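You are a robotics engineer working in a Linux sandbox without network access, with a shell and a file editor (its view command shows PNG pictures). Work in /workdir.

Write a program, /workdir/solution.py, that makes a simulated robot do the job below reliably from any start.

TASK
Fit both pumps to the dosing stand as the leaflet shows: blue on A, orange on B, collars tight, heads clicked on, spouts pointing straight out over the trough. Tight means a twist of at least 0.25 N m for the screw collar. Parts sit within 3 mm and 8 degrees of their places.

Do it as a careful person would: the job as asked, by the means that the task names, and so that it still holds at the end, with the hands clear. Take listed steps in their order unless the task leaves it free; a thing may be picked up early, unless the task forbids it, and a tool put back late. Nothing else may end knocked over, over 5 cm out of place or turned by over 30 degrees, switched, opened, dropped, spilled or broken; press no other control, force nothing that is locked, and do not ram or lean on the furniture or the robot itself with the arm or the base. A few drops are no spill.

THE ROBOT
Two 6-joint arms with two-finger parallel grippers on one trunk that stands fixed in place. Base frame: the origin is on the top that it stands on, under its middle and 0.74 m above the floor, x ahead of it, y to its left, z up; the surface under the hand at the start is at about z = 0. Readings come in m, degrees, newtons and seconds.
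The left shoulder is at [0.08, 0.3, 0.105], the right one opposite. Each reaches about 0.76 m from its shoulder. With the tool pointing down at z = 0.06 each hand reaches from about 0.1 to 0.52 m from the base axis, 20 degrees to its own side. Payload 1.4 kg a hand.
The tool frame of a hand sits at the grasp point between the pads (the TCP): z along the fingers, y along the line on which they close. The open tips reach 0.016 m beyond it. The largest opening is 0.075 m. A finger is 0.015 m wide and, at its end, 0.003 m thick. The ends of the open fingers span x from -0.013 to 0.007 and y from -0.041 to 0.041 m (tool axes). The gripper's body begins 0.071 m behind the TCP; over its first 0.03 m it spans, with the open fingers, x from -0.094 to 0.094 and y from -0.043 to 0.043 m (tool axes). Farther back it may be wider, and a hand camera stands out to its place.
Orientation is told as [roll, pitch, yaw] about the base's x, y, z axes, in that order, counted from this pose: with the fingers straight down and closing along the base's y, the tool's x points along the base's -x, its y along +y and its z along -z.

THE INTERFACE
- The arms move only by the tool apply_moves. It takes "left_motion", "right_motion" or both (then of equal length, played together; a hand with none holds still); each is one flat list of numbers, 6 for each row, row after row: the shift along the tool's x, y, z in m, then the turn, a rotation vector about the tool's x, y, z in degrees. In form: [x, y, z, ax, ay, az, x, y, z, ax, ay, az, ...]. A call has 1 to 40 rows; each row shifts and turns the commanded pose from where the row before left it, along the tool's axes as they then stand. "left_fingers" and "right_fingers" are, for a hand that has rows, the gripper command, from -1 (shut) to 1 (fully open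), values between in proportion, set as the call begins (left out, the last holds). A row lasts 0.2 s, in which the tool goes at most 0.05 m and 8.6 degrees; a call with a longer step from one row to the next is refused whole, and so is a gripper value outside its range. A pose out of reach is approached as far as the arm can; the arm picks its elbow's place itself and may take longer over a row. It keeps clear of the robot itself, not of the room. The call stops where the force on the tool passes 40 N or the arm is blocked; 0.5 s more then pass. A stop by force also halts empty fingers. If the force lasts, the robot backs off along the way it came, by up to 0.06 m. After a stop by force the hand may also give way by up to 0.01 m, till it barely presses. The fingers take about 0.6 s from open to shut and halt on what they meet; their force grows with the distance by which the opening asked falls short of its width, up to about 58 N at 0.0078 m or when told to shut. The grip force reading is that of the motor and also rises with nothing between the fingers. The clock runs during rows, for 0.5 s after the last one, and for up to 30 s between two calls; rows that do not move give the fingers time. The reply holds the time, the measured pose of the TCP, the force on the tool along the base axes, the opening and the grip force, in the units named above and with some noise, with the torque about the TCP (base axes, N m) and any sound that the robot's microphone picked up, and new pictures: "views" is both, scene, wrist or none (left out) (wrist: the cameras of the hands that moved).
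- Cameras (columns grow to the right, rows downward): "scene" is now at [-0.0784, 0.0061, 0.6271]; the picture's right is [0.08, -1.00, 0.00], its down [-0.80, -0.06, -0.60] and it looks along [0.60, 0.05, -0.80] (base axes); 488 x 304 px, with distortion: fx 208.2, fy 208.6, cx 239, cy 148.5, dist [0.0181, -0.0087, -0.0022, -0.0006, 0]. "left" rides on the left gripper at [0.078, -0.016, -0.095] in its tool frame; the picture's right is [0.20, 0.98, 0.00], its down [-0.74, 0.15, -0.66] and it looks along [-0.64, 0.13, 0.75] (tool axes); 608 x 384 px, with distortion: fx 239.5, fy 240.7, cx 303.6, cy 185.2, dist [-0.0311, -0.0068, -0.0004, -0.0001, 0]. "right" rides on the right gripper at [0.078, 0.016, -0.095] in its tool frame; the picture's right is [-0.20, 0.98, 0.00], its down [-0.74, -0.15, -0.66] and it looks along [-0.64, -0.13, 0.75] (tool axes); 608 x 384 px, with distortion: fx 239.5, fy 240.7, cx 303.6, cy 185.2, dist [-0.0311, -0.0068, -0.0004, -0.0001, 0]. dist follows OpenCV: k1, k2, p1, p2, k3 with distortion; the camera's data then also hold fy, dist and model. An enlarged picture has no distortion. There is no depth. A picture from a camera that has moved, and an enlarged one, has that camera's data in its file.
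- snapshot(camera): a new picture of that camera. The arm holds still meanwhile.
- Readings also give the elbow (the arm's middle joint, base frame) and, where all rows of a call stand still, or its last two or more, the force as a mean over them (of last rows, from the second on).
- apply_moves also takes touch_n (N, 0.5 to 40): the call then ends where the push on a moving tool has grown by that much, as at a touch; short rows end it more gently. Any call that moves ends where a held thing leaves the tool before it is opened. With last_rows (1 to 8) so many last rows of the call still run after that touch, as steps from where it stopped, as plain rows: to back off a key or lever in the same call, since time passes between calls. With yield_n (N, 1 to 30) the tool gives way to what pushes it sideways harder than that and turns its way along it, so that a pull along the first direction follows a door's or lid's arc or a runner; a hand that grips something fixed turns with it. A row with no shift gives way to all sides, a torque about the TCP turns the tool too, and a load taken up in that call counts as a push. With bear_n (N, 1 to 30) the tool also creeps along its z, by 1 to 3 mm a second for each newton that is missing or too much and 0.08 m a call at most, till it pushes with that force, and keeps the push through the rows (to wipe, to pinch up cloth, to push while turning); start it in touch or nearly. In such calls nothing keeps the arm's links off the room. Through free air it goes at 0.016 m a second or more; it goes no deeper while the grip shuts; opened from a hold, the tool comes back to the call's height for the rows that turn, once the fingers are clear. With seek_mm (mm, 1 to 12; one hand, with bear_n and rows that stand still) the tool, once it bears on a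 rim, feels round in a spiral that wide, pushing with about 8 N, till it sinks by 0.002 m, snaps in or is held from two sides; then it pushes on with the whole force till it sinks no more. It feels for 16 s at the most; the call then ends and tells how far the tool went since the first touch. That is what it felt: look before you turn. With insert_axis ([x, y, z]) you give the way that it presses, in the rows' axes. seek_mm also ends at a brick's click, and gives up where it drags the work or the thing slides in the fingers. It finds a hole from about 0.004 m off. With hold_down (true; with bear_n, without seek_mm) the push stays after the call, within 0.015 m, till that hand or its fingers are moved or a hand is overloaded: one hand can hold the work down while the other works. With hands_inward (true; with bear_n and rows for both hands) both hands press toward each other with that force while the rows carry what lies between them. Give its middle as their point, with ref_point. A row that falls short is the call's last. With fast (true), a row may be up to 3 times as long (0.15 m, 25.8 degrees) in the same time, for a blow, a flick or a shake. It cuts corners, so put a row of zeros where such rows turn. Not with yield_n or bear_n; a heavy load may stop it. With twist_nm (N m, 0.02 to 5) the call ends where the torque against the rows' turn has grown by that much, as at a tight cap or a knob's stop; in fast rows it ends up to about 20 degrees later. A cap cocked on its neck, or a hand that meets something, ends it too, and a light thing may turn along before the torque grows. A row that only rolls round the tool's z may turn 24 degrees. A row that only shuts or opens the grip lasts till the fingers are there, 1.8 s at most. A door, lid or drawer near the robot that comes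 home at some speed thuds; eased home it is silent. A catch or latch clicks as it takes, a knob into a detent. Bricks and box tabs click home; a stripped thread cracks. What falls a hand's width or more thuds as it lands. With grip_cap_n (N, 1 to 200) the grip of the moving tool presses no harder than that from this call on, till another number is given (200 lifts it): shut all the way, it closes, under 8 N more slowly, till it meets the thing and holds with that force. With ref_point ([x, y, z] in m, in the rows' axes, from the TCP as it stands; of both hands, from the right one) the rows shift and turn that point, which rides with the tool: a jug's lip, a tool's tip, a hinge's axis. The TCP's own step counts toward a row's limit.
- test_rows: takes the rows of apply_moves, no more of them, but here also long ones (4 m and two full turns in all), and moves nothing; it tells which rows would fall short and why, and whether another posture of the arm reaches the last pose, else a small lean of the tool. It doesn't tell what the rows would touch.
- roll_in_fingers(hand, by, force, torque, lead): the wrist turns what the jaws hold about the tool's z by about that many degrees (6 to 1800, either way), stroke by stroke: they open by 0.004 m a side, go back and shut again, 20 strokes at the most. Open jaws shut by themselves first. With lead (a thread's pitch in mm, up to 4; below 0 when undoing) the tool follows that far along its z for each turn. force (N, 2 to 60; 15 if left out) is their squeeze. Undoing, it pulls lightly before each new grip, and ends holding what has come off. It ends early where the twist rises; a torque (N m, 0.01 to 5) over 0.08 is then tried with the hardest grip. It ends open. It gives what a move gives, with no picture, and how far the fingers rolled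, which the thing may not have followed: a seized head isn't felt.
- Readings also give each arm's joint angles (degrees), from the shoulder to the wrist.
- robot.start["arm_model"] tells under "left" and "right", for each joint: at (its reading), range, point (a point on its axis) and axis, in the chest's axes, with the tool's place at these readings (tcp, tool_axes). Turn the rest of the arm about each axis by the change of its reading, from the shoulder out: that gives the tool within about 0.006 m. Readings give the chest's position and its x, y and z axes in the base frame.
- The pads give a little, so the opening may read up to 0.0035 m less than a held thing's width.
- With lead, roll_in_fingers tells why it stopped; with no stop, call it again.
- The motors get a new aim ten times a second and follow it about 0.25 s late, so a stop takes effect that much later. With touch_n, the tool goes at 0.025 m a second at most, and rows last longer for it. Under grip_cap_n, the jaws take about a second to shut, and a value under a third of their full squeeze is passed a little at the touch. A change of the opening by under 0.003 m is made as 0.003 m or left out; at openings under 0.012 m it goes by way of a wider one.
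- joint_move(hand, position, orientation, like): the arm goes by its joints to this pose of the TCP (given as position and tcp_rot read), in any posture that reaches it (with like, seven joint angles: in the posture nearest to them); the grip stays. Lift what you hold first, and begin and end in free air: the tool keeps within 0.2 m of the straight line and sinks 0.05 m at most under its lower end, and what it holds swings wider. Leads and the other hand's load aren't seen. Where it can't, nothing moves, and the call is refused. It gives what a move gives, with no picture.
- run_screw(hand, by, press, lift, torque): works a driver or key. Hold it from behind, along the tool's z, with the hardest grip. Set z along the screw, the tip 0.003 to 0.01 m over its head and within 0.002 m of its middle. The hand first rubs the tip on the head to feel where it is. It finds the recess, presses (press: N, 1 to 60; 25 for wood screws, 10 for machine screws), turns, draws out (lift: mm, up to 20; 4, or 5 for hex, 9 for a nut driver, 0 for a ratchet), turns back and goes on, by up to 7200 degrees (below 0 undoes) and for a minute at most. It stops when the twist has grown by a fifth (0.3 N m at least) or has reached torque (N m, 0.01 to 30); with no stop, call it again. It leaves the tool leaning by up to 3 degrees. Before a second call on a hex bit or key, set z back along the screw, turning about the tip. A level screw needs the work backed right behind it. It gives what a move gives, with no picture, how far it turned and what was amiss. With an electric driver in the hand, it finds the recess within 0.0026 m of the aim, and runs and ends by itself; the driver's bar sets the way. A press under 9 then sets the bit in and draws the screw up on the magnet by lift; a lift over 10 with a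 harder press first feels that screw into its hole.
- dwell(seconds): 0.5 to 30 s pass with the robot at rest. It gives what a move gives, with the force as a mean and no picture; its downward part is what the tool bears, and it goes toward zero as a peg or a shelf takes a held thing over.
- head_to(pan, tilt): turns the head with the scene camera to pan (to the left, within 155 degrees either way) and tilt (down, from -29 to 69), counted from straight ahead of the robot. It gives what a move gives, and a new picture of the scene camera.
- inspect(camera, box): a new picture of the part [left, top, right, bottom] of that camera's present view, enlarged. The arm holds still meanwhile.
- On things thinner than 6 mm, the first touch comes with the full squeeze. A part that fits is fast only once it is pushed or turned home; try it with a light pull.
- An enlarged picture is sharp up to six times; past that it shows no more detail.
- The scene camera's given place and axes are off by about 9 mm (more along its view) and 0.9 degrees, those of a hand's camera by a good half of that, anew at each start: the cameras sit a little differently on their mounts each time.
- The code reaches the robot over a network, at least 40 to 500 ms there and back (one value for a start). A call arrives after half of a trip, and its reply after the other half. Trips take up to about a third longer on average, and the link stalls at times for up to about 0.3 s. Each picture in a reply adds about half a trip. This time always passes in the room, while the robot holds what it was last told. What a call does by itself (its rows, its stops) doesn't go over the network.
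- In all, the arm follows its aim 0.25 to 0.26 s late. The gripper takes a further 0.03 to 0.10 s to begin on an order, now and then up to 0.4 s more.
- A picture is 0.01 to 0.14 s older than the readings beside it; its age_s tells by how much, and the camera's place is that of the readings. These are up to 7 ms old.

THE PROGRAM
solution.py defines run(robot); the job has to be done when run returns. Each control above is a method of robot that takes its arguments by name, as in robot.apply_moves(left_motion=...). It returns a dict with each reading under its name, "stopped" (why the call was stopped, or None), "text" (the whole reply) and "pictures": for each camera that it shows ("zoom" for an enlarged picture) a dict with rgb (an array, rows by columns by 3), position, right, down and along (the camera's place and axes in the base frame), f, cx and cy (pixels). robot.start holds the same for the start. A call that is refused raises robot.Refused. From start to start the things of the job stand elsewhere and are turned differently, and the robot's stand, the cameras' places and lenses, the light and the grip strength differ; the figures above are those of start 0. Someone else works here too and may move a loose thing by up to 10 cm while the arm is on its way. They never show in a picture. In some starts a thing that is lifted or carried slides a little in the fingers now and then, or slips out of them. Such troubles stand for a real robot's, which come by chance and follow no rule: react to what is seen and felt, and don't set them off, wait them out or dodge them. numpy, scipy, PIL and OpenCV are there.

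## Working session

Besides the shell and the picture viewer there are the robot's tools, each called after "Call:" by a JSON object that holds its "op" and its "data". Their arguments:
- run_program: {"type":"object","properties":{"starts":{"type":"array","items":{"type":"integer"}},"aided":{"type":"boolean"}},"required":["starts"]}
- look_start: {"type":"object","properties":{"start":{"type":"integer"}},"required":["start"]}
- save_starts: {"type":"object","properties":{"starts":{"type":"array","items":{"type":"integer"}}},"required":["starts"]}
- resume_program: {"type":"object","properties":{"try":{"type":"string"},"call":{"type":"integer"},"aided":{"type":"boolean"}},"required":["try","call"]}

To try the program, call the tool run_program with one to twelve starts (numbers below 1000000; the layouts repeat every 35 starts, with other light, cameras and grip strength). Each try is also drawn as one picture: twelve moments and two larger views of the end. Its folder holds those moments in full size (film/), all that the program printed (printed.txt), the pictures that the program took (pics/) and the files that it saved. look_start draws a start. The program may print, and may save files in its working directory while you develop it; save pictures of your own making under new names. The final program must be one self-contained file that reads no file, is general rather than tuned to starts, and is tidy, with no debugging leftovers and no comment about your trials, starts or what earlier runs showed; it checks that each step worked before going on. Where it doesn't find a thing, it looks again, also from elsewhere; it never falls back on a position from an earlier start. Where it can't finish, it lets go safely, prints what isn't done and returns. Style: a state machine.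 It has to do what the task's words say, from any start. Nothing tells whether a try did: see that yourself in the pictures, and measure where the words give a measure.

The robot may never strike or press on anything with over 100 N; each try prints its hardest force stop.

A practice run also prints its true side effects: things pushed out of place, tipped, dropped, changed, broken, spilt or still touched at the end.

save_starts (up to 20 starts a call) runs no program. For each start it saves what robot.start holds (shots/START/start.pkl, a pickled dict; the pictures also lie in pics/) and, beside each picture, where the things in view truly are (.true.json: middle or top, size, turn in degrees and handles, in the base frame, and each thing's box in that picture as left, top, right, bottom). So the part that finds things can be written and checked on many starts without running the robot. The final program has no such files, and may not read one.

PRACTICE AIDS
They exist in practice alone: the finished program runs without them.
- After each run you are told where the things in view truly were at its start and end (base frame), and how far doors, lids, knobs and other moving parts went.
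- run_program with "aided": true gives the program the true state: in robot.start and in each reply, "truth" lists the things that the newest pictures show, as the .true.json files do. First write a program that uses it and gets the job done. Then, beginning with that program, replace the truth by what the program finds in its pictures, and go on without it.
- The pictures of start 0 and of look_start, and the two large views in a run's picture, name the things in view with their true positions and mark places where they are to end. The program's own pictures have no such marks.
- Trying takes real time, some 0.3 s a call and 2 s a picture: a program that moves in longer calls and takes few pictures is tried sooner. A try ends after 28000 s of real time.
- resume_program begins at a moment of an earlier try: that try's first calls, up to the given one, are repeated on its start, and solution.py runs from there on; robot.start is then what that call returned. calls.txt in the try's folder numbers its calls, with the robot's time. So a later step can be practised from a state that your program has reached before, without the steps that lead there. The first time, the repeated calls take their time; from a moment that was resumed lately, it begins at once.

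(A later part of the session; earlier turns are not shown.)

View /workdir/v/a.png

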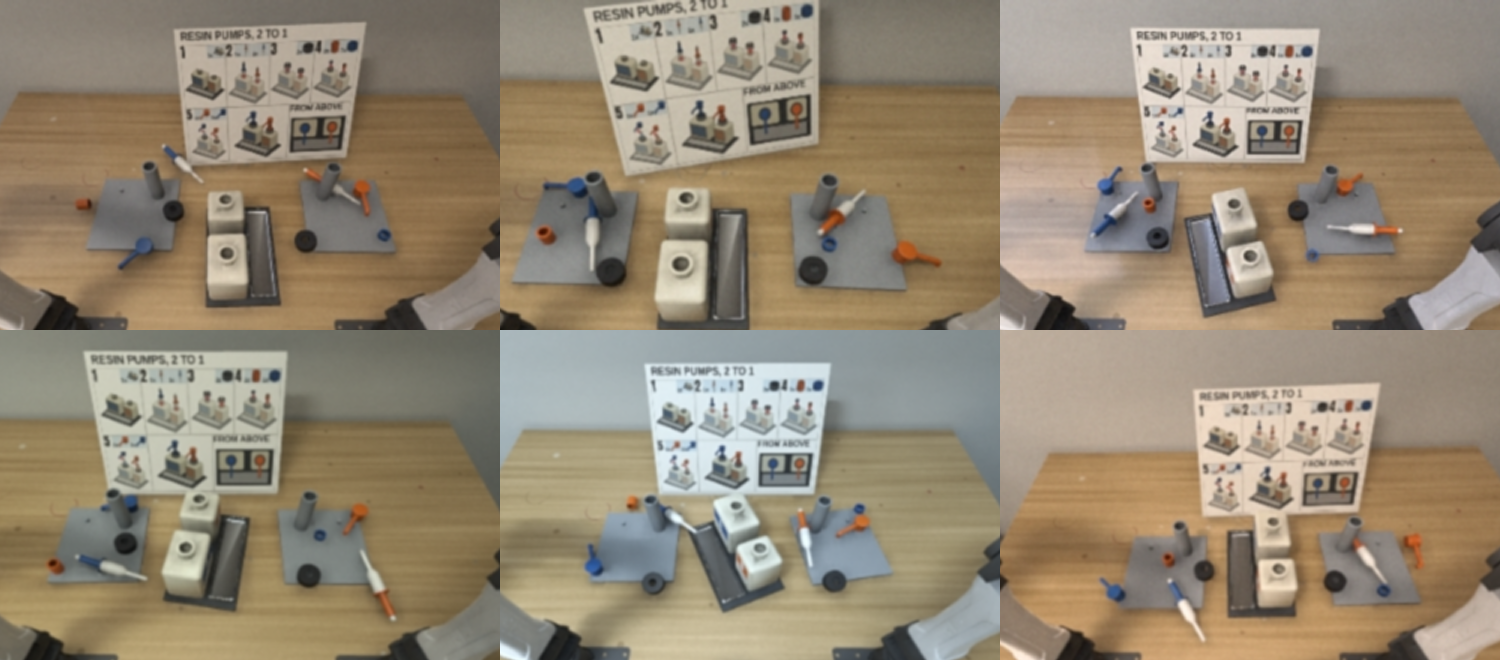

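```bash
cd /workdir && ls && wc src/*.py
```

```text
__pycache__
build.py
dbg.py
dims.py
kin.py
lib.py
m0.py
m1.py
m2.py
m3.py
m4.py
m5.py
m6.py
m7.py
mont.py
pics
rec.py
runs
shots
solution.py
src
start0
t.py
tr.py
v
   90   237  1996 src/10_geometry.py
  115   707  5824 src/20_mesh.py
  101   720  4947 src/25_models.py
  200  1275 10759 src/30_vision.py
  170  1119  9841 src/35_finder.py
  676  4058 33367 total
```

```bash
cd /workdir && cat src/10_geometry.py src/20_mesh.py src/25_models.py
```

```text
import itertools

import cv2
import numpy as np
from scipy.spatial.transform import Rotation

MM = 0.001
DEG = np.pi / 180
EX, EY, EZ = np.eye(3)


# ---------------------------------------------------------------- frames

def turn(vector):
    return Rotation.from_rotvec(vector).as_matrix()


def turn_of(matrix):
    return Rotation.from_matrix(matrix[..., :3, :3]).as_rotvec()


def frame(rotation=None, origin=None):
    result = np.eye(4)
    if rotation is not None:
        result[:3, :3] = rotation
    if origin is not None:
        result[:3, 3] = origin
    return result


def shift(x=0.0, y=0.0, z=0.0):
    return frame(None, (x, y, z))


def spin(axis, angle, about=(0.0, 0.0, 0.0)):
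    rotation = turn(np.asarray(axis) * angle)
    return frame(rotation, about - rotation @ about)


def inverse(pose):
    return np.linalg.inv(pose)


def carry(pose, points):
    return np.asarray(points) @ pose[:3, :3].T + pose[:3, 3]


def nudge(twist):
    """The frame of a small shift and turn, given as six numbers."""
    return frame(turn(twist[3:]), twist[:3])


def twist_of(pose):
    return np.concatenate([pose[:3, 3], turn_of(pose)])


def length(vector):
    return np.linalg.norm(vector, axis=-1)


def unit(vector):
    vector = np.asarray(vector, float)
    return vector / np.maximum(length(vector), 1e-12)[..., None]


def angle_between(a, b):
    return np.arctan2(length(np.cross(a, b)), np.dot(a, b))


def aligning(a, b):
    """The least rotation that takes direction a to direction b."""
    return turn(unit(np.cross(a, b)) * angle_between(a, b))


def heading(vector):
    return np.arctan2(vector[1], vector[0])


def wrapped(angle):
    return (angle + np.pi) % (2 * np.pi) - np.pi


def blend(a, b, share):
    """The pose part of the way from a to b."""
    rotation = a[:3, :3] @ turn(turn_of(inverse(a) @ b) * share)
    return frame(rotation, a[:3, 3] + (b[:3, 3] - a[:3, 3]) * share)


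def on_table(x, y, yaw):
    return frame(turn(EZ * yaw), (x, y, 0.0))
# ---------------------------------------------------------------- shapes

BLUE, ORANGE, BLACK, WHITE, GREY, UNSEEN = range(6)

# For each paint, the mix of log red, green and blue that sets it off from what lies around it.
CONTRAST = np.array([[-1.8, 0, 1.8], [3.2, -3.2, 0], [-0.9, -0.9, 0], [0, 1.0, 2.4],
                     [-2.6, 0, 2.6], [0, 0, 0]], np.float32)


def circle(radius, z, count=40):
    angles = np.arange(count) * 2 * np.pi / count
    return np.stack([radius * np.cos(angles), radius * np.sin(angles), np.full(count, z)], 1)


def lathe(profile, at=(0, 0, 0)):
    """The rings of a turned part; the profile (radius, height in mm) runs up its outside."""
    return np.array([circle(radius, z) for radius, z in profile]) + at


def slab(half_x, half_y, corner, profile, at=(0, 0, 0)):
    """The rings of a closed block; the profile gives inset and height in mm."""
    angles = np.linspace(0, np.pi / 2, 6) if corner else np.array([np.pi / 4])
    rings = []
    for inset, z in profile:
        radius = max(corner - inset, 0.05 if corner else 0.0)
        rings.append([(sx * (half_x - inset - radius) + radius * np.cos(angle + k * np.pi / 2),
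                       sy * (half_y - inset - radius) + radius * np.sin(angle + k * np.pi / 2), z)
                      for k, (sx, sy) in enumerate([(1, 1), (-1, 1), (-1, -1), (1, -1)])
                      for angle in angles])
    return capped(np.array(rings)) + at


def pipe(path):
    """The rings of a round pipe along a path of (x, z, radius) in mm."""
    centres = np.array([(x, 0.0, z) for x, z, _ in path])
    steps = unit(np.diff(centres, axis=0))
    ways = unit(np.vstack([steps[:1], steps[:-1] + steps[1:], steps[-1:]]))
    return capped(np.array([centre + circle(stop[2], 0, 20) @ [np.cross(EY, way), EY, way]
                            for centre, way, stop in zip(centres, ways, path)]))


def capped(rings):
    ends = [np.tile(ring.mean(0), (1, len(ring), 1)) for ring in (rings[0], rings[-1])]
    return np.concatenate([ends[0], rings, ends[1]])


class Shape:
    """A mesh made of stacks of rings, with sample points along all its edges."""

    def __init__(self, lofts, spacing=1.5, counts=None):
        edges, triangles = [], []
        for rings, paint in lofts:
            rings = np.asarray(rings, float) * MM
            ahead = np.roll(rings, -1, 1)
            normal = unit(np.cross(ahead[1:] - rings[:-1], rings[1:] - ahead[:-1]))
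            coat = np.broadcast_to(np.reshape(paint, (-1, 1, 1)), normal.shape[:2] + (1,))
            edges.append(np.concatenate([rings[1:-1], ahead[1:-1], normal[:-1], normal[1:],
                                         coat[:-1], coat[1:]], 2).reshape(-1, 14))
            edges.append(np.concatenate([rings[:-1], rings[1:], np.roll(normal, 1, 1), normal,
                                         coat, coat], 2).reshape(-1, 14))
            for corners in ((rings[:-1], ahead[:-1], ahead[1:]), (rings[:-1], ahead[1:], rings[1:])):
                triangles.append(np.stack(corners, 2).reshape(-1, 3, 3))
        triangles = np.concatenate(triangles)
        facing = np.cross(triangles[:, 1] - triangles[:, 0], triangles[:, 2] - triangles[:, 0])
        solid = length(facing) > 1e-10
        self.triangles, self.facing = triangles[solid], facing[solid]
        corners = self.triangles.reshape(-1, 3)
        self.corners = np.unique(corners.round(6), axis=0)
        self.middle = (corners.min(0) + corners.max(0)) / 2
        self.radius = length(corners - self.middle).max()

        edges = np.concatenate(edges)
        spans = length(edges[:, 3:6] - edges[:, :3])
        if counts is None:
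            counts = np.where(spans > 1e-4, np.maximum(np.round(spans / (spacing * MM)), 1), 0).astype(int)
        self.counts = counts
        shares = np.concatenate([(np.arange(count) + 0.5) / count for count in counts if count])
        edges = np.repeat(edges, counts, 0)
        self.points = edges[:, :3] + (edges[:, 3:6] - edges[:, :3]) * shares[:, None]
        self.tangents = (edges[:, 3:6] - edges[:, :3]) / np.repeat(counts, counts)[:, None]
        self.normals = edges[:, 6:12].reshape(-1, 2, 3)
        self.paints = edges[:, 12:].astype(int)
        self.sharp = (self.normals[:, 0] * self.normals[:, 1]).sum(1) < np.cos(50 * DEG)

    def edges_from(self, eye):
        """The samples on outlines and creases: index, whether on an outline, and paint."""
        front = np.einsum('nij,nj->ni', self.normals, eye - self.points) > 0
        outline = front[:, 0] != front[:, 1]
        paint = np.where(front[:, 0], self.paints[:, 0], self.paints[:, 1])
        index = np.flatnonzero((outline | (front.all(1) & self.sharp)) & (paint != UNSEEN))
        return index, outline[index], paint[index]


class Block:
    """A box with rounded upright edges (sizes in mm), for distances; a cylinder is one."""

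    def __init__(self, half_x, half_y, corner, low, high, at=(0, 0, 0), rotation=None):
        self.pose = frame(rotation, np.multiply(at, MM)) @ shift(z=(low + high) / 2 * MM)
        self.half = np.array([half_x - corner, half_y - corner, (high - low) / 2]) * MM
        self.corner = corner * MM
        self.radius = np.hypot(length(self.half[:2]) + self.corner, self.half[2])

    def distance(self, pose, points):
        """From each point to this block on a body with that pose; below zero inside."""
        out = np.abs(carry(inverse(pose @ self.pose), points)) - self.half
        side = corner_distance(out[..., 0], out[..., 1]) - self.corner
        return corner_distance(side, out[..., 2])


def corner_distance(a, b):
    return np.hypot(np.maximum(a, 0), np.maximum(b, 0)) + np.minimum(np.maximum(a, b), 0)


def drum(radius, low, high, at=(0, 0, 0), rotation=None):
    return Block(radius, radius, radius, low, high, at, rotation)
# ---------------------------------------------------------------- the things of the job (sizes in mm)

BOARD_TOP = 8 * MM
NECKS = {BLUE: np.array([-56.1, 30.1, 114]) * MM, ORANGE: np.array([64.0, 30.1, 114]) * MM}
TO_TROUGH = -EY


class Kind:
    """A kind of thing: its mesh, the blocks that enclose it, and how it may come to lie.

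    Each rest is a rotation, the number of headings worth trying with it, and how unusual it is.
    A part's z is its axis, pointing up when it is fitted.
    """

    def __init__(self, name, paint, shape, blocks, rests=()):
        self.name, self.paint, self.shape, self.blocks, self.rests = name, paint, shape, blocks, rests
        self.anchor = shape.points[shape.paints[:, 0] == paint].mean(0)
        self.height = shape.corners[:, 2].max()


def tipped(axis, degrees):
    return turn(axis * degrees * DEG)


def stand_kind():
    quarter = np.linspace(0, np.pi / 2, 5)
    wall = ([(9.1 * (1 - np.sin(a)), 15.3 - 9.2 * np.cos(a)) for a in quarter]
            + [(9.1 * (1 - np.cos(a)), 89.0 + 9.2 * np.sin(a)) for a in quarter])
    lofts = [(slab(120, 74.8, 0, [(0, 0), (0, 5.1)]), BLACK),
             (slab(104, 28, 0, [(0, 5), (0, 15)], (0, -41, 0)), UNSEEN)]
    blocks = [Block(120, 75, 0, 0, 6), Block(107, 30, 0, 0, 18, (0, -41, 0))]
    for paint, half in ((BLUE, 52.5), (ORANGE, 37.5)):
        at = NECKS[paint] / MM * (1, 1, 0)
        lofts += [(slab(half, 37.5, 9.2, wall, at), [UNSEEN] * 5 + [WHITE] * 6),
                  (lathe([(17.9, 98), (17.9, 113.9), (12.3, 113.9), (12.3, 98)], at), WHITE)]
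        blocks += [Block(half, 37.5, 9, 0, 98, at), drum(18.5, 90, 114, at)]
    return Kind('stand', BLACK, Shape(lofts, 2.5), blocks)


def board_kind(side):
    tube, peg = (45 * side, 50, 0), (-45 * side, 60, 0)
    lofts = [(slab(94.4, 99.7, 0, [(0, 0), (0, 7)]), GREY),
             (lathe([(16.3, 7), (16.3, 110), (12.3, 110), (12.3, 8), (0, 8)], tube), GREY),
             (lathe([(3.7, 7), (3.7, 14), (0, 14)], peg), GREY)]
    return Kind('board', GREY, Shape(lofts, 2.5),
                [Block(95, 100, 0, -20, 8), drum(16.5, 0, 110, tube), drum(4, 0, 15, peg)])


def leaflet_kind():
    slope = tipped(EX, 70)
    sheet = slab(210, 141, 0, [(0, -3), (0, 0)], (0, 141, 0)) @ slope.T
    return Kind('leaflet', WHITE, Shape([(sheet, WHITE)], 4),
                [Block(210, 141, 0, -4, 0, slope @ (0, 141, 0), slope), Block(210, 96, 0, 0, 4, (0, 96, 0))])


def barrel_kind(paint):
    profile = [(0, -95), (4, -95), (4, -53), (5.5, -53), (11.3, -40), (11.3, 0), (16.5, 0), (16.5, 3),
               (7.5, 3), (7.5, 54), (5.3, 54), (5.3, 62), (0, 62)]
    shape = Shape([(lathe(profile), [WHITE] * 5 + [paint] * 5 + [WHITE] * 2)])
    return Kind('barrel', paint, shape,
                [drum(4, -95, -50), drum(11.3, -50, 0), drum(16.5, 0, 3), drum(7.5, 0, 62)],
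                [(tipped(EY, 84), 48, 0), (np.eye(3), 1, 0.03)])


def collar_kind():
    profile = [(9, 17), (19, 17), (19, 0), (23.5, 0), (23.5, 20), (9, 20), (9, 17), (9.05, 17)]
    return Kind('collar', BLACK, Shape([(lathe(profile), BLACK)], 1.2), [drum(24, 0, 20)],
                [(np.eye(3), 1, 0), (tipped(EY, 17), 8, 0), (tipped(EY, 180), 1, 0.05), (tipped(EY, 90), 24, 0.05)])


def ring_kind(paint, height):
    profile = [(8.5, height / 2), (8.5, 0), (13, 0), (13, height), (8.5, height), (8.5, height / 2)]
    return Kind('ring', paint, Shape([(lathe(profile), paint)], 1.0), [drum(13, 0, height)],
                [(np.eye(3), 1, 0), (tipped(EY, 30), 12, 0.02), (tipped(EY, 90), 25, 0.02)])


def head_kind(paint):
    profile = [(0, 8), (5.6, 8), (5.6, 0), (15, 0), (15, 22), (18, 22), (18, 27), (0, 27)]
    spout = pipe([(13, 17, 5), (61, 13.5, 5), (66.5, 10, 4.7), (68, 2, 4.7)])
    return Kind('head', paint, Shape([(lathe(profile), paint), (spout, paint)], 1.2),
                [drum(15, 0, 22), drum(18, 22, 27), drum(5, 10, 68, (0, 0, 18), tipped(EY, 94)),
                 drum(5, 2, 15, (68, 0, 0))],
                [(np.eye(3), 48, 0), (tipped(EX, 83), 48, 0.02), (tipped(EX, -83), 48, 0.02),
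                 (tipped(EX, 180), 48, 0.05)])


def finger_shape(side):
    """A finger in the tool's frame, with the jaws shut."""
    levels = [(-66, -60, 7, 3.5, 25), (-47.2, -59.3, 7, 2.4, 21.2), (-12.3, -28, 7, 0.2, 6.8), (16, -6, 5.5, 0, 2.9)]
    rings = [[(front, outer * side, z), (back, outer * side, z), (back, inner * side, z),
              (front, inner * side, z)][::side] for z, back, front, inner, outer in levels]
    return Shape([(capped(np.array(rings)), [UNSEEN, UNSEEN, BLACK, BLACK, BLACK])], 0.7)


FINGERS = {side: finger_shape(side) for side in (1, -1)}
PALM = Shape([(slab(52, 60, 0, [(0, -92), (0, -58)], (-44, 0, 0)), UNSEEN)], 20)
WRIST = Shape([(slab(36, 36, 20, [(0, -270), (0, -90)], (-44, 0, 0)), UNSEEN)], 20)


def hand_bodies(pose, opening):
    return [(FINGERS[side], pose @ shift(y=side * opening / 2)) for side in FINGERS] + [(PALM, pose)]
```

```bash
cd /workdir && cat src/30_vision.py src/35_finder.py
```

```text
# ---------------------------------------------------------------- pictures

class View:
    """A picture with its lens. Poses that its methods take are in the camera's frame."""

    def __init__(self, picture):
        self.rgb = cv2.GaussianBlur(np.asarray(picture['rgb'], np.float32), (0, 0), 0.7)
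        self.height, self.width = self.rgb.shape[:2]
        self.focal = np.array([picture['f'], picture.get('fy', picture['f'])], float)
        self.centre = np.array([picture['cx'], picture['cy']], float) - 0.5
        self.dist = np.asarray(picture.get('dist', np.zeros(5)), float)
        axes = np.array([picture['right'], picture['down'], picture['along']], float).T
        self.told = frame(Rotation.from_matrix(axes).as_matrix(), picture['position'])
        self.pose = self.told
        self.blurred = {}

    def pixels(self, points):
        flat = points[..., :2] / np.maximum(points[..., 2:], 1e-3)
        if self.dist.any():
            k1, k2, p1, p2, k3 = self.dist
            x, y = np.clip(flat[..., 0], -2, 2), np.clip(flat[..., 1], -2, 2)
            r2 = np.minimum(x * x + y * y, 2.8)
            flat = flat * (1 + r2 * (k1 + r2 * (k2 + r2 * k3)))[..., None] + np.stack(
                [2 * p1 * x * y + p2 * (r2 + 2 * x * x), p1 * (r2 + 2 * y * y) + 2 * p2 * x * y], -1)
        return flat * self.focal + self.centre

    def within(self, pixels, border=0):
        return ((pixels >= border) & (pixels <= [self.width - 1 - border, self.height - 1 - border])).all(-1)

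    def ground(self, pixels, z):
        """The points of the room at height z that show at these pixels."""
        rays = np.ones(pixels.shape[:-1] + (3,))
        rays[..., :2] = (pixels - self.centre) / self.focal
        for _ in range(4 * self.dist.any()):
            rays[..., :2] += (pixels - self.pixels(rays)) / self.focal
        rays = rays @ self.pose[:3, :3].T
        return self.pose[:3, 3] + rays * (z - self.pose[2, 3]) / np.minimum(rays[..., 2:], -1e-3)

    def contrasts(self, blur):
        """For each paint, an image that is higher on that paint."""
        if blur not in self.blurred:
            logs = np.log(self.rgb + 10)
            self.blurred[blur] = cv2.GaussianBlur(logs, (0, 0), blur) @ CONTRAST.T
        return self.blurred[blur]

    def step_across(self, pixels, normals, paints, reach):
        """How clearly, up to 1, each paint ends within reach of its pixel."""
        image = self.contrasts(round(0.3 + 0.35 * reach, 1))
        sides = []
        for sign in (-1, 1):
            at = np.rint(pixels + sign * reach * normals).astype(np.int32)
            sides.append(image[np.clip(at[..., 1], 0, self.height - 1),
                               np.clip(at[..., 0], 0, self.width - 1), paints])
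        return np.clip(sides[0] - sides[1], -0.3, 1.0) * self.within(pixels)

    def faces(self, shape, pose):
        """The triangles of a shape that face the camera."""
        eye = inverse(pose)[:3, 3]
        front = ((eye - shape.triangles[:, 0]) * shape.facing).sum(1) > 0
        triangles = carry(pose, shape.triangles[front])
        return triangles[triangles[:, :, 2].min(1) > 0.005]

    def cover(self, bodies, grow=0):
        """The mask of the pixels that the bodies (shape, pose) fill."""
        mask = np.zeros((self.height, self.width), np.uint8)
        for shape, pose in bodies:
            corners = np.clip(self.pixels(self.faces(shape, pose)), -5000, 5000)
            for triangle in np.rint(corners * 16).astype(np.int32):
                cv2.fillConvexPoly(mask, triangle, 1, shift=4)
        return cv2.dilate(mask, np.ones((2 * grow + 1,) * 2, np.uint8)) > 0

    def hidden(self, points, bodies):
        """Which of the points lie behind one of the bodies (shape, pose)."""
        result = np.zeros(len(points), bool)
        depth = length(points)
        rays = points / depth[:, None]
        for shape, pose in bodies:
            middle = carry(pose, shape.middle)
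            near = np.flatnonzero(~result & (length(np.cross(rays, middle)) < shape.radius)
                                  & (depth > length(middle) - shape.radius))
            if not len(near):
                continue
            a, b, c = self.faces(shape, pose).transpose(1, 0, 2)
            through = np.ones((len(near), len(a)), bool)
            for p, q in ((a, b), (b, c), (c, a)):
                through &= rays[near] @ np.cross(p, q).T <= 0
            ray, face = np.nonzero(through)
            normal = np.cross(b - a, c - a)[face]
            hit = (normal * a[face]).sum(1) / np.minimum((normal * rays[near[ray]]).sum(1), -1e-15)
            result[near[ray[hit < depth[near[ray]] - 1.2 * MM]]] = True
        return result


class Edges:
    """The visible edge samples of one body in one view, and the picture's edges near them."""

    def __init__(self, view, shape, pose, others=(), limit=400):
        index, outline, paint = shape.edges_from(inverse(pose)[:3, 3])
        points = carry(pose, shape.points[index])
        pixels = view.pixels(points)
        along = view.pixels(points + shape.tangents[index] @ pose[:3, :3].T) - pixels
        keep = np.flatnonzero(view.within(pixels, 3) & (points[:, 2] > 0.02))
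        framed = max(len(keep), 1) / max(len(index), 1)
        run = np.cumsum(length(along[keep]))
        if len(keep):
            keep = keep[np.diff(run // max(2.0, run[-1] / (2 * limit)), prepend=-1) > 0]
        keep = keep[~view.hidden(points[keep], [(shape, pose)])]
        self.expected = max(len(keep), 1) / framed
        keep = keep[~view.hidden(points[keep], others)]
        bulge = unit(shape.normals[index[keep]].sum(1)) @ pose[:3, :3].T
        outward = view.pixels(points[keep] + bulge * MM) - pixels[keep]
        normals = unit(along[keep] @ [[0, -1], [1, 0]])
        self.normals = normals * np.where((normals * outward).sum(1) < 0, -1, 1)[:, None]
        self.view, self.index, self.points = view, index[keep], shape.points[index[keep]]
        self.pixels, self.outline, self.paint = pixels[keep], outline[keep], paint[keep]

    def probe(self, reach):
        """Finds the best edges of the picture along each sample's normal."""
        steps = np.arange(-int(reach) - 4, int(reach) + 5)
        if not len(self.points):
            self.offsets = self.scores = np.zeros((0, 1))
            return
        line = self.pixels[:, None] + steps[:, None] * self.normals[:, None]
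        beside = (self.normals @ [[0, 1], [-1, 0]])[:, None]
        colours = np.mean([cv2.remap(self.view.rgb, (line + side * beside).astype(np.float32), None,
                                     cv2.INTER_LINEAR, borderMode=cv2.BORDER_REPLICATE)
                           for side in (-1.2, 0, 1.2)], 0)
        slope = length(colours[:, 3:-1] - colours[:, 1:-3])
        before, here, after = slope[:, :-2], slope[:, 1:-1], slope[:, 2:]
        logs = np.log(colours + 10)
        change = logs[:, 1:-5] - logs[:, 5:-1]
        painted = np.clip(np.einsum('nkc,nc->nk', change, CONTRAST[self.paint]), 0, 1) ** 2
        plain = np.clip(length(change) / 0.35, 0, 1) ** 2
        score = np.where(self.outline[:, None], np.maximum(painted, 0.15 * plain), 0.4 * plain)
        score = score * ((here >= before) & (here > after))
        offset = steps[3:-3] + np.clip(0.5 * (after - before) / np.maximum(2 * here - before - after, 1e-3), -1, 1)
        best = np.argsort(-score, 1)[:, :5]
        self.offsets = np.take_along_axis(offset, best, 1)
        self.scores = np.take_along_axis(score, best, 1)

    def moved(self, pose):
        """How far along its normal each sample lies from where it was probed."""
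        return ((self.view.pixels(carry(pose, self.points)) - self.pixels) * self.normals).sum(1)

    def pull(self, moved, spread):
        """The distance from each sample to the edge that it likely belongs to, and how likely."""
        gaps = self.offsets - moved[:, None]
        odds = self.scores * np.exp(-0.5 * (gaps / spread) ** 2)
        total = odds.sum(1)
        return (odds * gaps).sum(1) / (total + 1e-9), total / (total + 0.2)

    def slopes(self, pose):
        """How each sample moves along its normal with a twist of the body."""
        points = carry(pose, self.points)
        here = self.view.pixels(points)
        pushes = np.stack([((self.view.pixels(points + 1e-5 * axis) - here) * self.normals).sum(1)
                           for axis in pose[:3, :3].T], 1) * 1e5
        return np.hstack([pushes, np.cross(self.points, pushes)])


class Fit:
    """Twists bodies (shape, pose in the camera's frame) until their edges lie on the picture's.

    prior is the covariance of all their twists; reaches are the search widths of the rounds, in pixels.
    """

    def __init__(self, view, bodies, others, prior, reaches, start=None):
        count = len(bodies)
        twists = np.zeros((count, 6)) if start is None else start.reshape(count, 6)
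        firmness = inverse(prior)
        for reach in reaches:
            placed = [(shape, pose @ nudge(twist)) for (shape, pose), twist in zip(bodies, twists)]
            self.edges = [Edges(view, *placed[k], placed[:k] + placed[k + 1:] + others) for k in range(count)]
            slopes = [edges.slopes(pose) for edges, (_, pose) in zip(self.edges, placed)]
            for edges in self.edges:
                edges.probe(reach)
            for spread in np.geomspace(reach / 2, max(reach / 6, 1.0), 8):
                information, pull = firmness.copy(), -firmness @ twists.ravel()
                self.odds = []
                for k, edges in enumerate(self.edges):
                    gaps, odds = edges.pull(edges.moved(bodies[k][1] @ nudge(twists[k])), spread)
                    # Samples of one body err together, so many of them count as fewer.
                    weighted = slopes[k].T * odds / (0.5 + len(odds) / 150) / max(spread / 2, 1.0)
                    own = slice(6 * k, 6 * k + 6)
                    information[own, own] += weighted @ slopes[k]
                    pull[own] += weighted @ gaps
                    self.odds.append(odds)
                twists = twists + np.linalg.solve(information, pull).reshape(count, 6)
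        self.twists = twists.ravel()
        self.covariance = inverse(information)
        self.strain = np.sqrt(self.twists @ firmness @ self.twists)
        self.poses = [pose @ nudge(twist) for (_, pose), twist in zip(bodies, twists)]
        self.hits = np.array([(odds > 0.2).sum() for odds in self.odds])
        self.support = self.hits / np.maximum([len(odds) for odds in self.odds], 1)


def narrowing(reach, last=4.0):
    """Search widths from this one down to the last."""
    reach = max(reach, 1.5 * last)
    return np.geomspace(reach, last, int(np.ceil(np.log2(reach / last))) + 1)
# ---------------------------------------------------------------- finding things in a picture

def outline_of(view, shape, pose, limit=110):
    """Pixels, outward normals and paints along a body's outline, hidden stretches included."""
    index, outline, paint = shape.edges_from(inverse(pose)[:3, 3])
    keep = np.flatnonzero(outline)
    keep = keep[::1 + len(keep) // limit]
    points = carry(pose, shape.points[index[keep]])
    outward = unit(np.cross(shape.tangents[index[keep]] @ pose[:3, :3].T, points))
    outward *= np.sign((outward * (shape.normals[index[keep]].sum(1) @ pose[:3, :3].T)).sum(1))[:, None]
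    pixels = view.pixels(points)
    return pixels, unit(view.pixels(points + outward * MM) - pixels), paint[keep]


def grid(*lines):
    return np.stack(np.meshgrid(*lines, indexing='ij'), -1).reshape(-1, len(lines))


def find_fixture(view, kind, xs, ys, yaws, others=()):
    """The pose of a thing that stands flat on the table within these ranges, and its support."""
    to_camera = inverse(view.pose)
    others = [(shape, to_camera @ pose) for shape, pose in others]
    blocked = view.cover(others)
    cell = grid(*[np.arange(-2, 3) * 0.01] * 2, [0.0])
    trials = []
    for x, y, yaw in grid(np.arange(*xs, 0.05), np.arange(*ys, 0.05), np.arange(*yaws, 6) * DEG):
        pixels, normals, paints = outline_of(view, kind.shape, to_camera @ on_table(x, y, yaw))
        spots = view.pixels(carry(to_camera, cell + (x, y, 0.03)))
        pixels = pixels + (spots - spots[len(cell) // 2])[:, None]
        steps = view.step_across(pixels, normals, paints, view.focal[0] * 0.012)
        scores = np.where(sample(blocked, pixels), 0.3, steps).mean(1)
        trials.append((scores.max(), on_table(*(cell[scores.argmax(), :2] + (x, y)), yaw)))
    trials.sort(key=lambda trial: -trial[0])
    prior = np.diag([0.02, 0.02, 0.01, 0.01, 0.01, 0.15]) ** 2
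    fits = [Fit(view, [(kind.shape, to_camera @ pose)], others, prior, (10, 5, 3)) for _, pose in trials[:8]]
    best = max(fits, key=lambda fit: fit.odds[0].sum() / (len(fit.odds[0]) + 20))
    return view.pose @ best.poses[0], best.support[0]


def sample(mask, pixels):
    at = np.rint(pixels).astype(np.int32)
    return mask[np.clip(at[..., 1], 0, mask.shape[0] - 1), np.clip(at[..., 0], 0, mask.shape[1] - 1)]


class Sighting:
    """A part as found in one picture: its pose in the room and how well it explains the picture."""

    def __init__(self, score, pose, covariance):
        self.score, self.pose, self.covariance = score, pose, covariance


class Search:
    """Looks for loose parts in one view, among the known bodies (shape, pose) that may hide them."""

    def __init__(self, view, known, ground):
        self.view, self.ground = view, ground
        self.to_camera = inverse(view.pose)
        self.known = [(shape, self.to_camera @ pose) for shape, pose in known]
        rows, columns = np.mgrid[0:view.height:4, 0:view.width:4]
        spots = view.ground(np.stack([columns, rows], -1).reshape(-1, 2) + 1.5, 0.021)
        size = (view.width, view.height)
        blocked = view.hidden(carry(self.to_camera, spots), self.known).reshape(rows.shape)
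        self.blocked = cv2.resize(blocked.astype(np.float32), size) > 0.5
        nearby = (spots[:, 0] > 0.03) & (spots[:, 0] < 0.7) & (np.abs(spots[:, 1]) < 0.7)
        self.open = (cv2.resize(nearby.reshape(rows.shape).astype(np.float32), size) > 0.5) & ~self.blocked
        logs = np.log(view.rgb + 10)
        redness, blueness = logs[..., 0] - logs[..., 1], logs[..., 2] - logs[..., 0]
        table = self.open if self.open.sum() > 100 else np.ones_like(self.open)
        self.masks = {ORANGE: redness > np.clip(np.percentile(redness[table], 80) + 0.2, 0.36, 0.56),
                      BLUE: blueness > np.clip(np.percentile(blueness[table], 90) + 0.25, 0.3, 0.5)}

    def scale(self, point):
        """Pixels for a metre at that point of the room."""
        return self.view.focal[0] / max(carry(self.to_camera, point)[2], 0.03)

    def patches(self, paint):
        """Where something of this paint shows: a pixel and a mask (none for black) for each place."""
        if paint == BLACK:
            return [(pixel, None) for pixel in self.dark_spots()]
        mask = cv2.morphologyEx(self.masks[paint].astype(np.uint8), cv2.MORPH_CLOSE, np.ones((3, 3), np.uint8))
        count, labels, stats, middles = cv2.connectedComponentsWithStats(mask)
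        seen = np.bincount(labels[self.open], minlength=count)
        found = []
        for k in np.argsort(-seen[1:])[:8] + 1:
            area = seen[k] / self.scale(self.view.ground(middles[k], 0.02)) ** 2
            if area > (7 * MM) ** 2 and seen[k] > max(12, 0.25 * stats[k, cv2.CC_STAT_AREA]):
                found.append((middles[k], labels == k))
        return found

    def dark_spots(self):
        """The pixels where a collar's width of the table is darker than all round it."""
        spots = grid(np.arange(0.03, 0.7, 0.003), np.arange(-0.7, 0.7, 0.003), [0.02])
        points = carry(self.to_camera, spots).reshape(len(np.unique(spots[:, 0])), -1, 3)
        pixels = self.view.pixels(points)
        valid = (self.view.within(pixels) & (points[..., 2] > 0.03) & sample(self.open, pixels)).astype(np.float32)
        dark = sample(self.view.contrasts(1.0)[..., BLACK], pixels)
        away = length(grid(*[np.arange(-13, 14) * 3.0] * 2)).reshape(27, 27)
        shares, means = [], []
        for area in (away < 21, (away > 28) & (away < 39)):
            shares.append(cv2.filter2D(valid, -1, area / area.sum()))
            means.append(cv2.filter2D(dark * valid, -1, area / area.sum()) / np.maximum(shares[-1], 0.01))
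        depth = (means[0] - means[1]) * (shares[0] > 0.45) * (shares[1] > 0.3)
        peaks = (depth >= cv2.dilate(depth, np.ones((15, 15), np.uint8))) & (depth > 0.45)
        return pixels[peaks][np.argsort(-depth[peaks])[:5]]

    def resting(self, kind, rotation, pixel):
        """The pose in which a part, so turned, shows at that pixel and lies on what is under it."""
        offsets = (kind.shape.points[::9] - kind.anchor) @ rotation.T
        lowest = self.view.ground(pixel, -offsets[:, 2].min())
        upward = (self.view.pose[:3, 3] - lowest) / (self.view.pose[2, 3] - lowest[2])
        spots = lowest + np.linspace(0, BOARD_TOP, 9)[:, None] * upward
        points = spots[:, None] + offsets
        free = (points[..., 2] - self.ground(points)).min(1) > -0.6 * MM
        return frame(rotation, spots[free.argmax()] - rotation @ kind.anchor)

    def guesses(self, kind, pixel):
        """The likeliest poses of a part near that pixel, for each way it may lie."""
        step = max(3 * MM * self.scale(self.view.ground(pixel, 0.02)), 1.5)
        shifts = grid(*[np.arange(-5, 6) * step] * 2)
        for rest, count, oddness in kind.rests:
            height = BOARD_TOP / 2 - ((kind.shape.corners - kind.anchor) @ rest.T)[:, 2].min()
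            spot = self.view.ground(pixel, height)
            trials = []
            for yaw in np.arange(count) * 2 * np.pi / count:
                rotation = turn(EZ * yaw) @ rest
                pose = self.to_camera @ frame(rotation, spot - rotation @ kind.anchor)
                pixels, normals, paints = outline_of(self.view, kind.shape, pose)
                pixels = pixels + shifts[:, None]
                steps = self.view.step_across(pixels, normals, paints, round(max(step, 2.0)))
                scores = np.where(sample(self.blocked, pixels), 0.35, steps).mean(1)
                trials.append((scores.max(), rotation, pixel + shifts[scores.argmax()]))
            scores = np.array([trial[0] for trial in trials])
            peaks = (scores >= np.roll(scores, 1)) & (scores >= np.roll(scores, -1)) & (scores > 0.15)
            for k in [k for k in np.argsort(-scores) if peaks[k]][:2]:
                yield self.resting(kind, *trials[k][1:]), oddness

    def settle(self, kind, pose, reach):
        """Fits a part that lies about so; its height stays close to the one at which it rests."""
        spread = np.zeros((6, 6))
        spread[:3, :3] = pose[:3, :3].T * (0.01, 0.01, 0.002)
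        spread[3:, 3:] = np.eye(3) * 0.25
        spread[:3, 3:] = np.cross(kind.anchor, spread[3:, 3:]).T
        return Fit(self.view, [(kind.shape, self.to_camera @ pose)], self.known, spread @ spread.T,
                   narrowing(reach * self.scale(pose[:3, 3]), 3.0))

    def rate(self, kind, fit, patch):
        edges = fit.edges[0]
        if len(edges.points) < 15:
            return 0.0
        filled = self.view.cover([(kind.shape, fit.poses[0])])
        outer = edges.outline & ~sample(filled, edges.pixels + 2.5 * edges.normals)
        sharp = self.view.step_across(edges.pixels[outer], edges.normals[outer], edges.paint[outer], 2)
        score = 0.5 * sharp.sum() / (outer.sum() + 2) + 0.5 * fit.support[0]
        if patch is not None:
            filled = cv2.dilate(filled.astype(np.uint8), np.ones((3, 3), np.uint8)) > 0
            score *= (patch & filled & self.open).sum() / (patch & self.open).sum()
        return score * (0.7 + 0.3 * min(1.0, 1.3 * len(edges.points) / edges.expected))

    def sighting(self, kind, pixel, patch):
        """The pose of a part of this kind that best explains a patch, if any."""
        trials = []
        for pose, oddness in self.guesses(kind, pixel):
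            fit = self.settle(kind, pose, 7 * MM)
            trials.append((self.rate(kind, fit, patch) - oddness, fit))
        if not trials:
            return None
        score, fit = max(trials, key=lambda trial: trial[0])
        pixel = self.view.pixels(carry(fit.poses[0], kind.anchor))
        fit = self.settle(kind, self.resting(kind, (self.view.pose @ fit.poses[0])[:3, :3], pixel), 0)
        return Sighting(score, self.view.pose @ fit.poses[0], fit.covariance)
```

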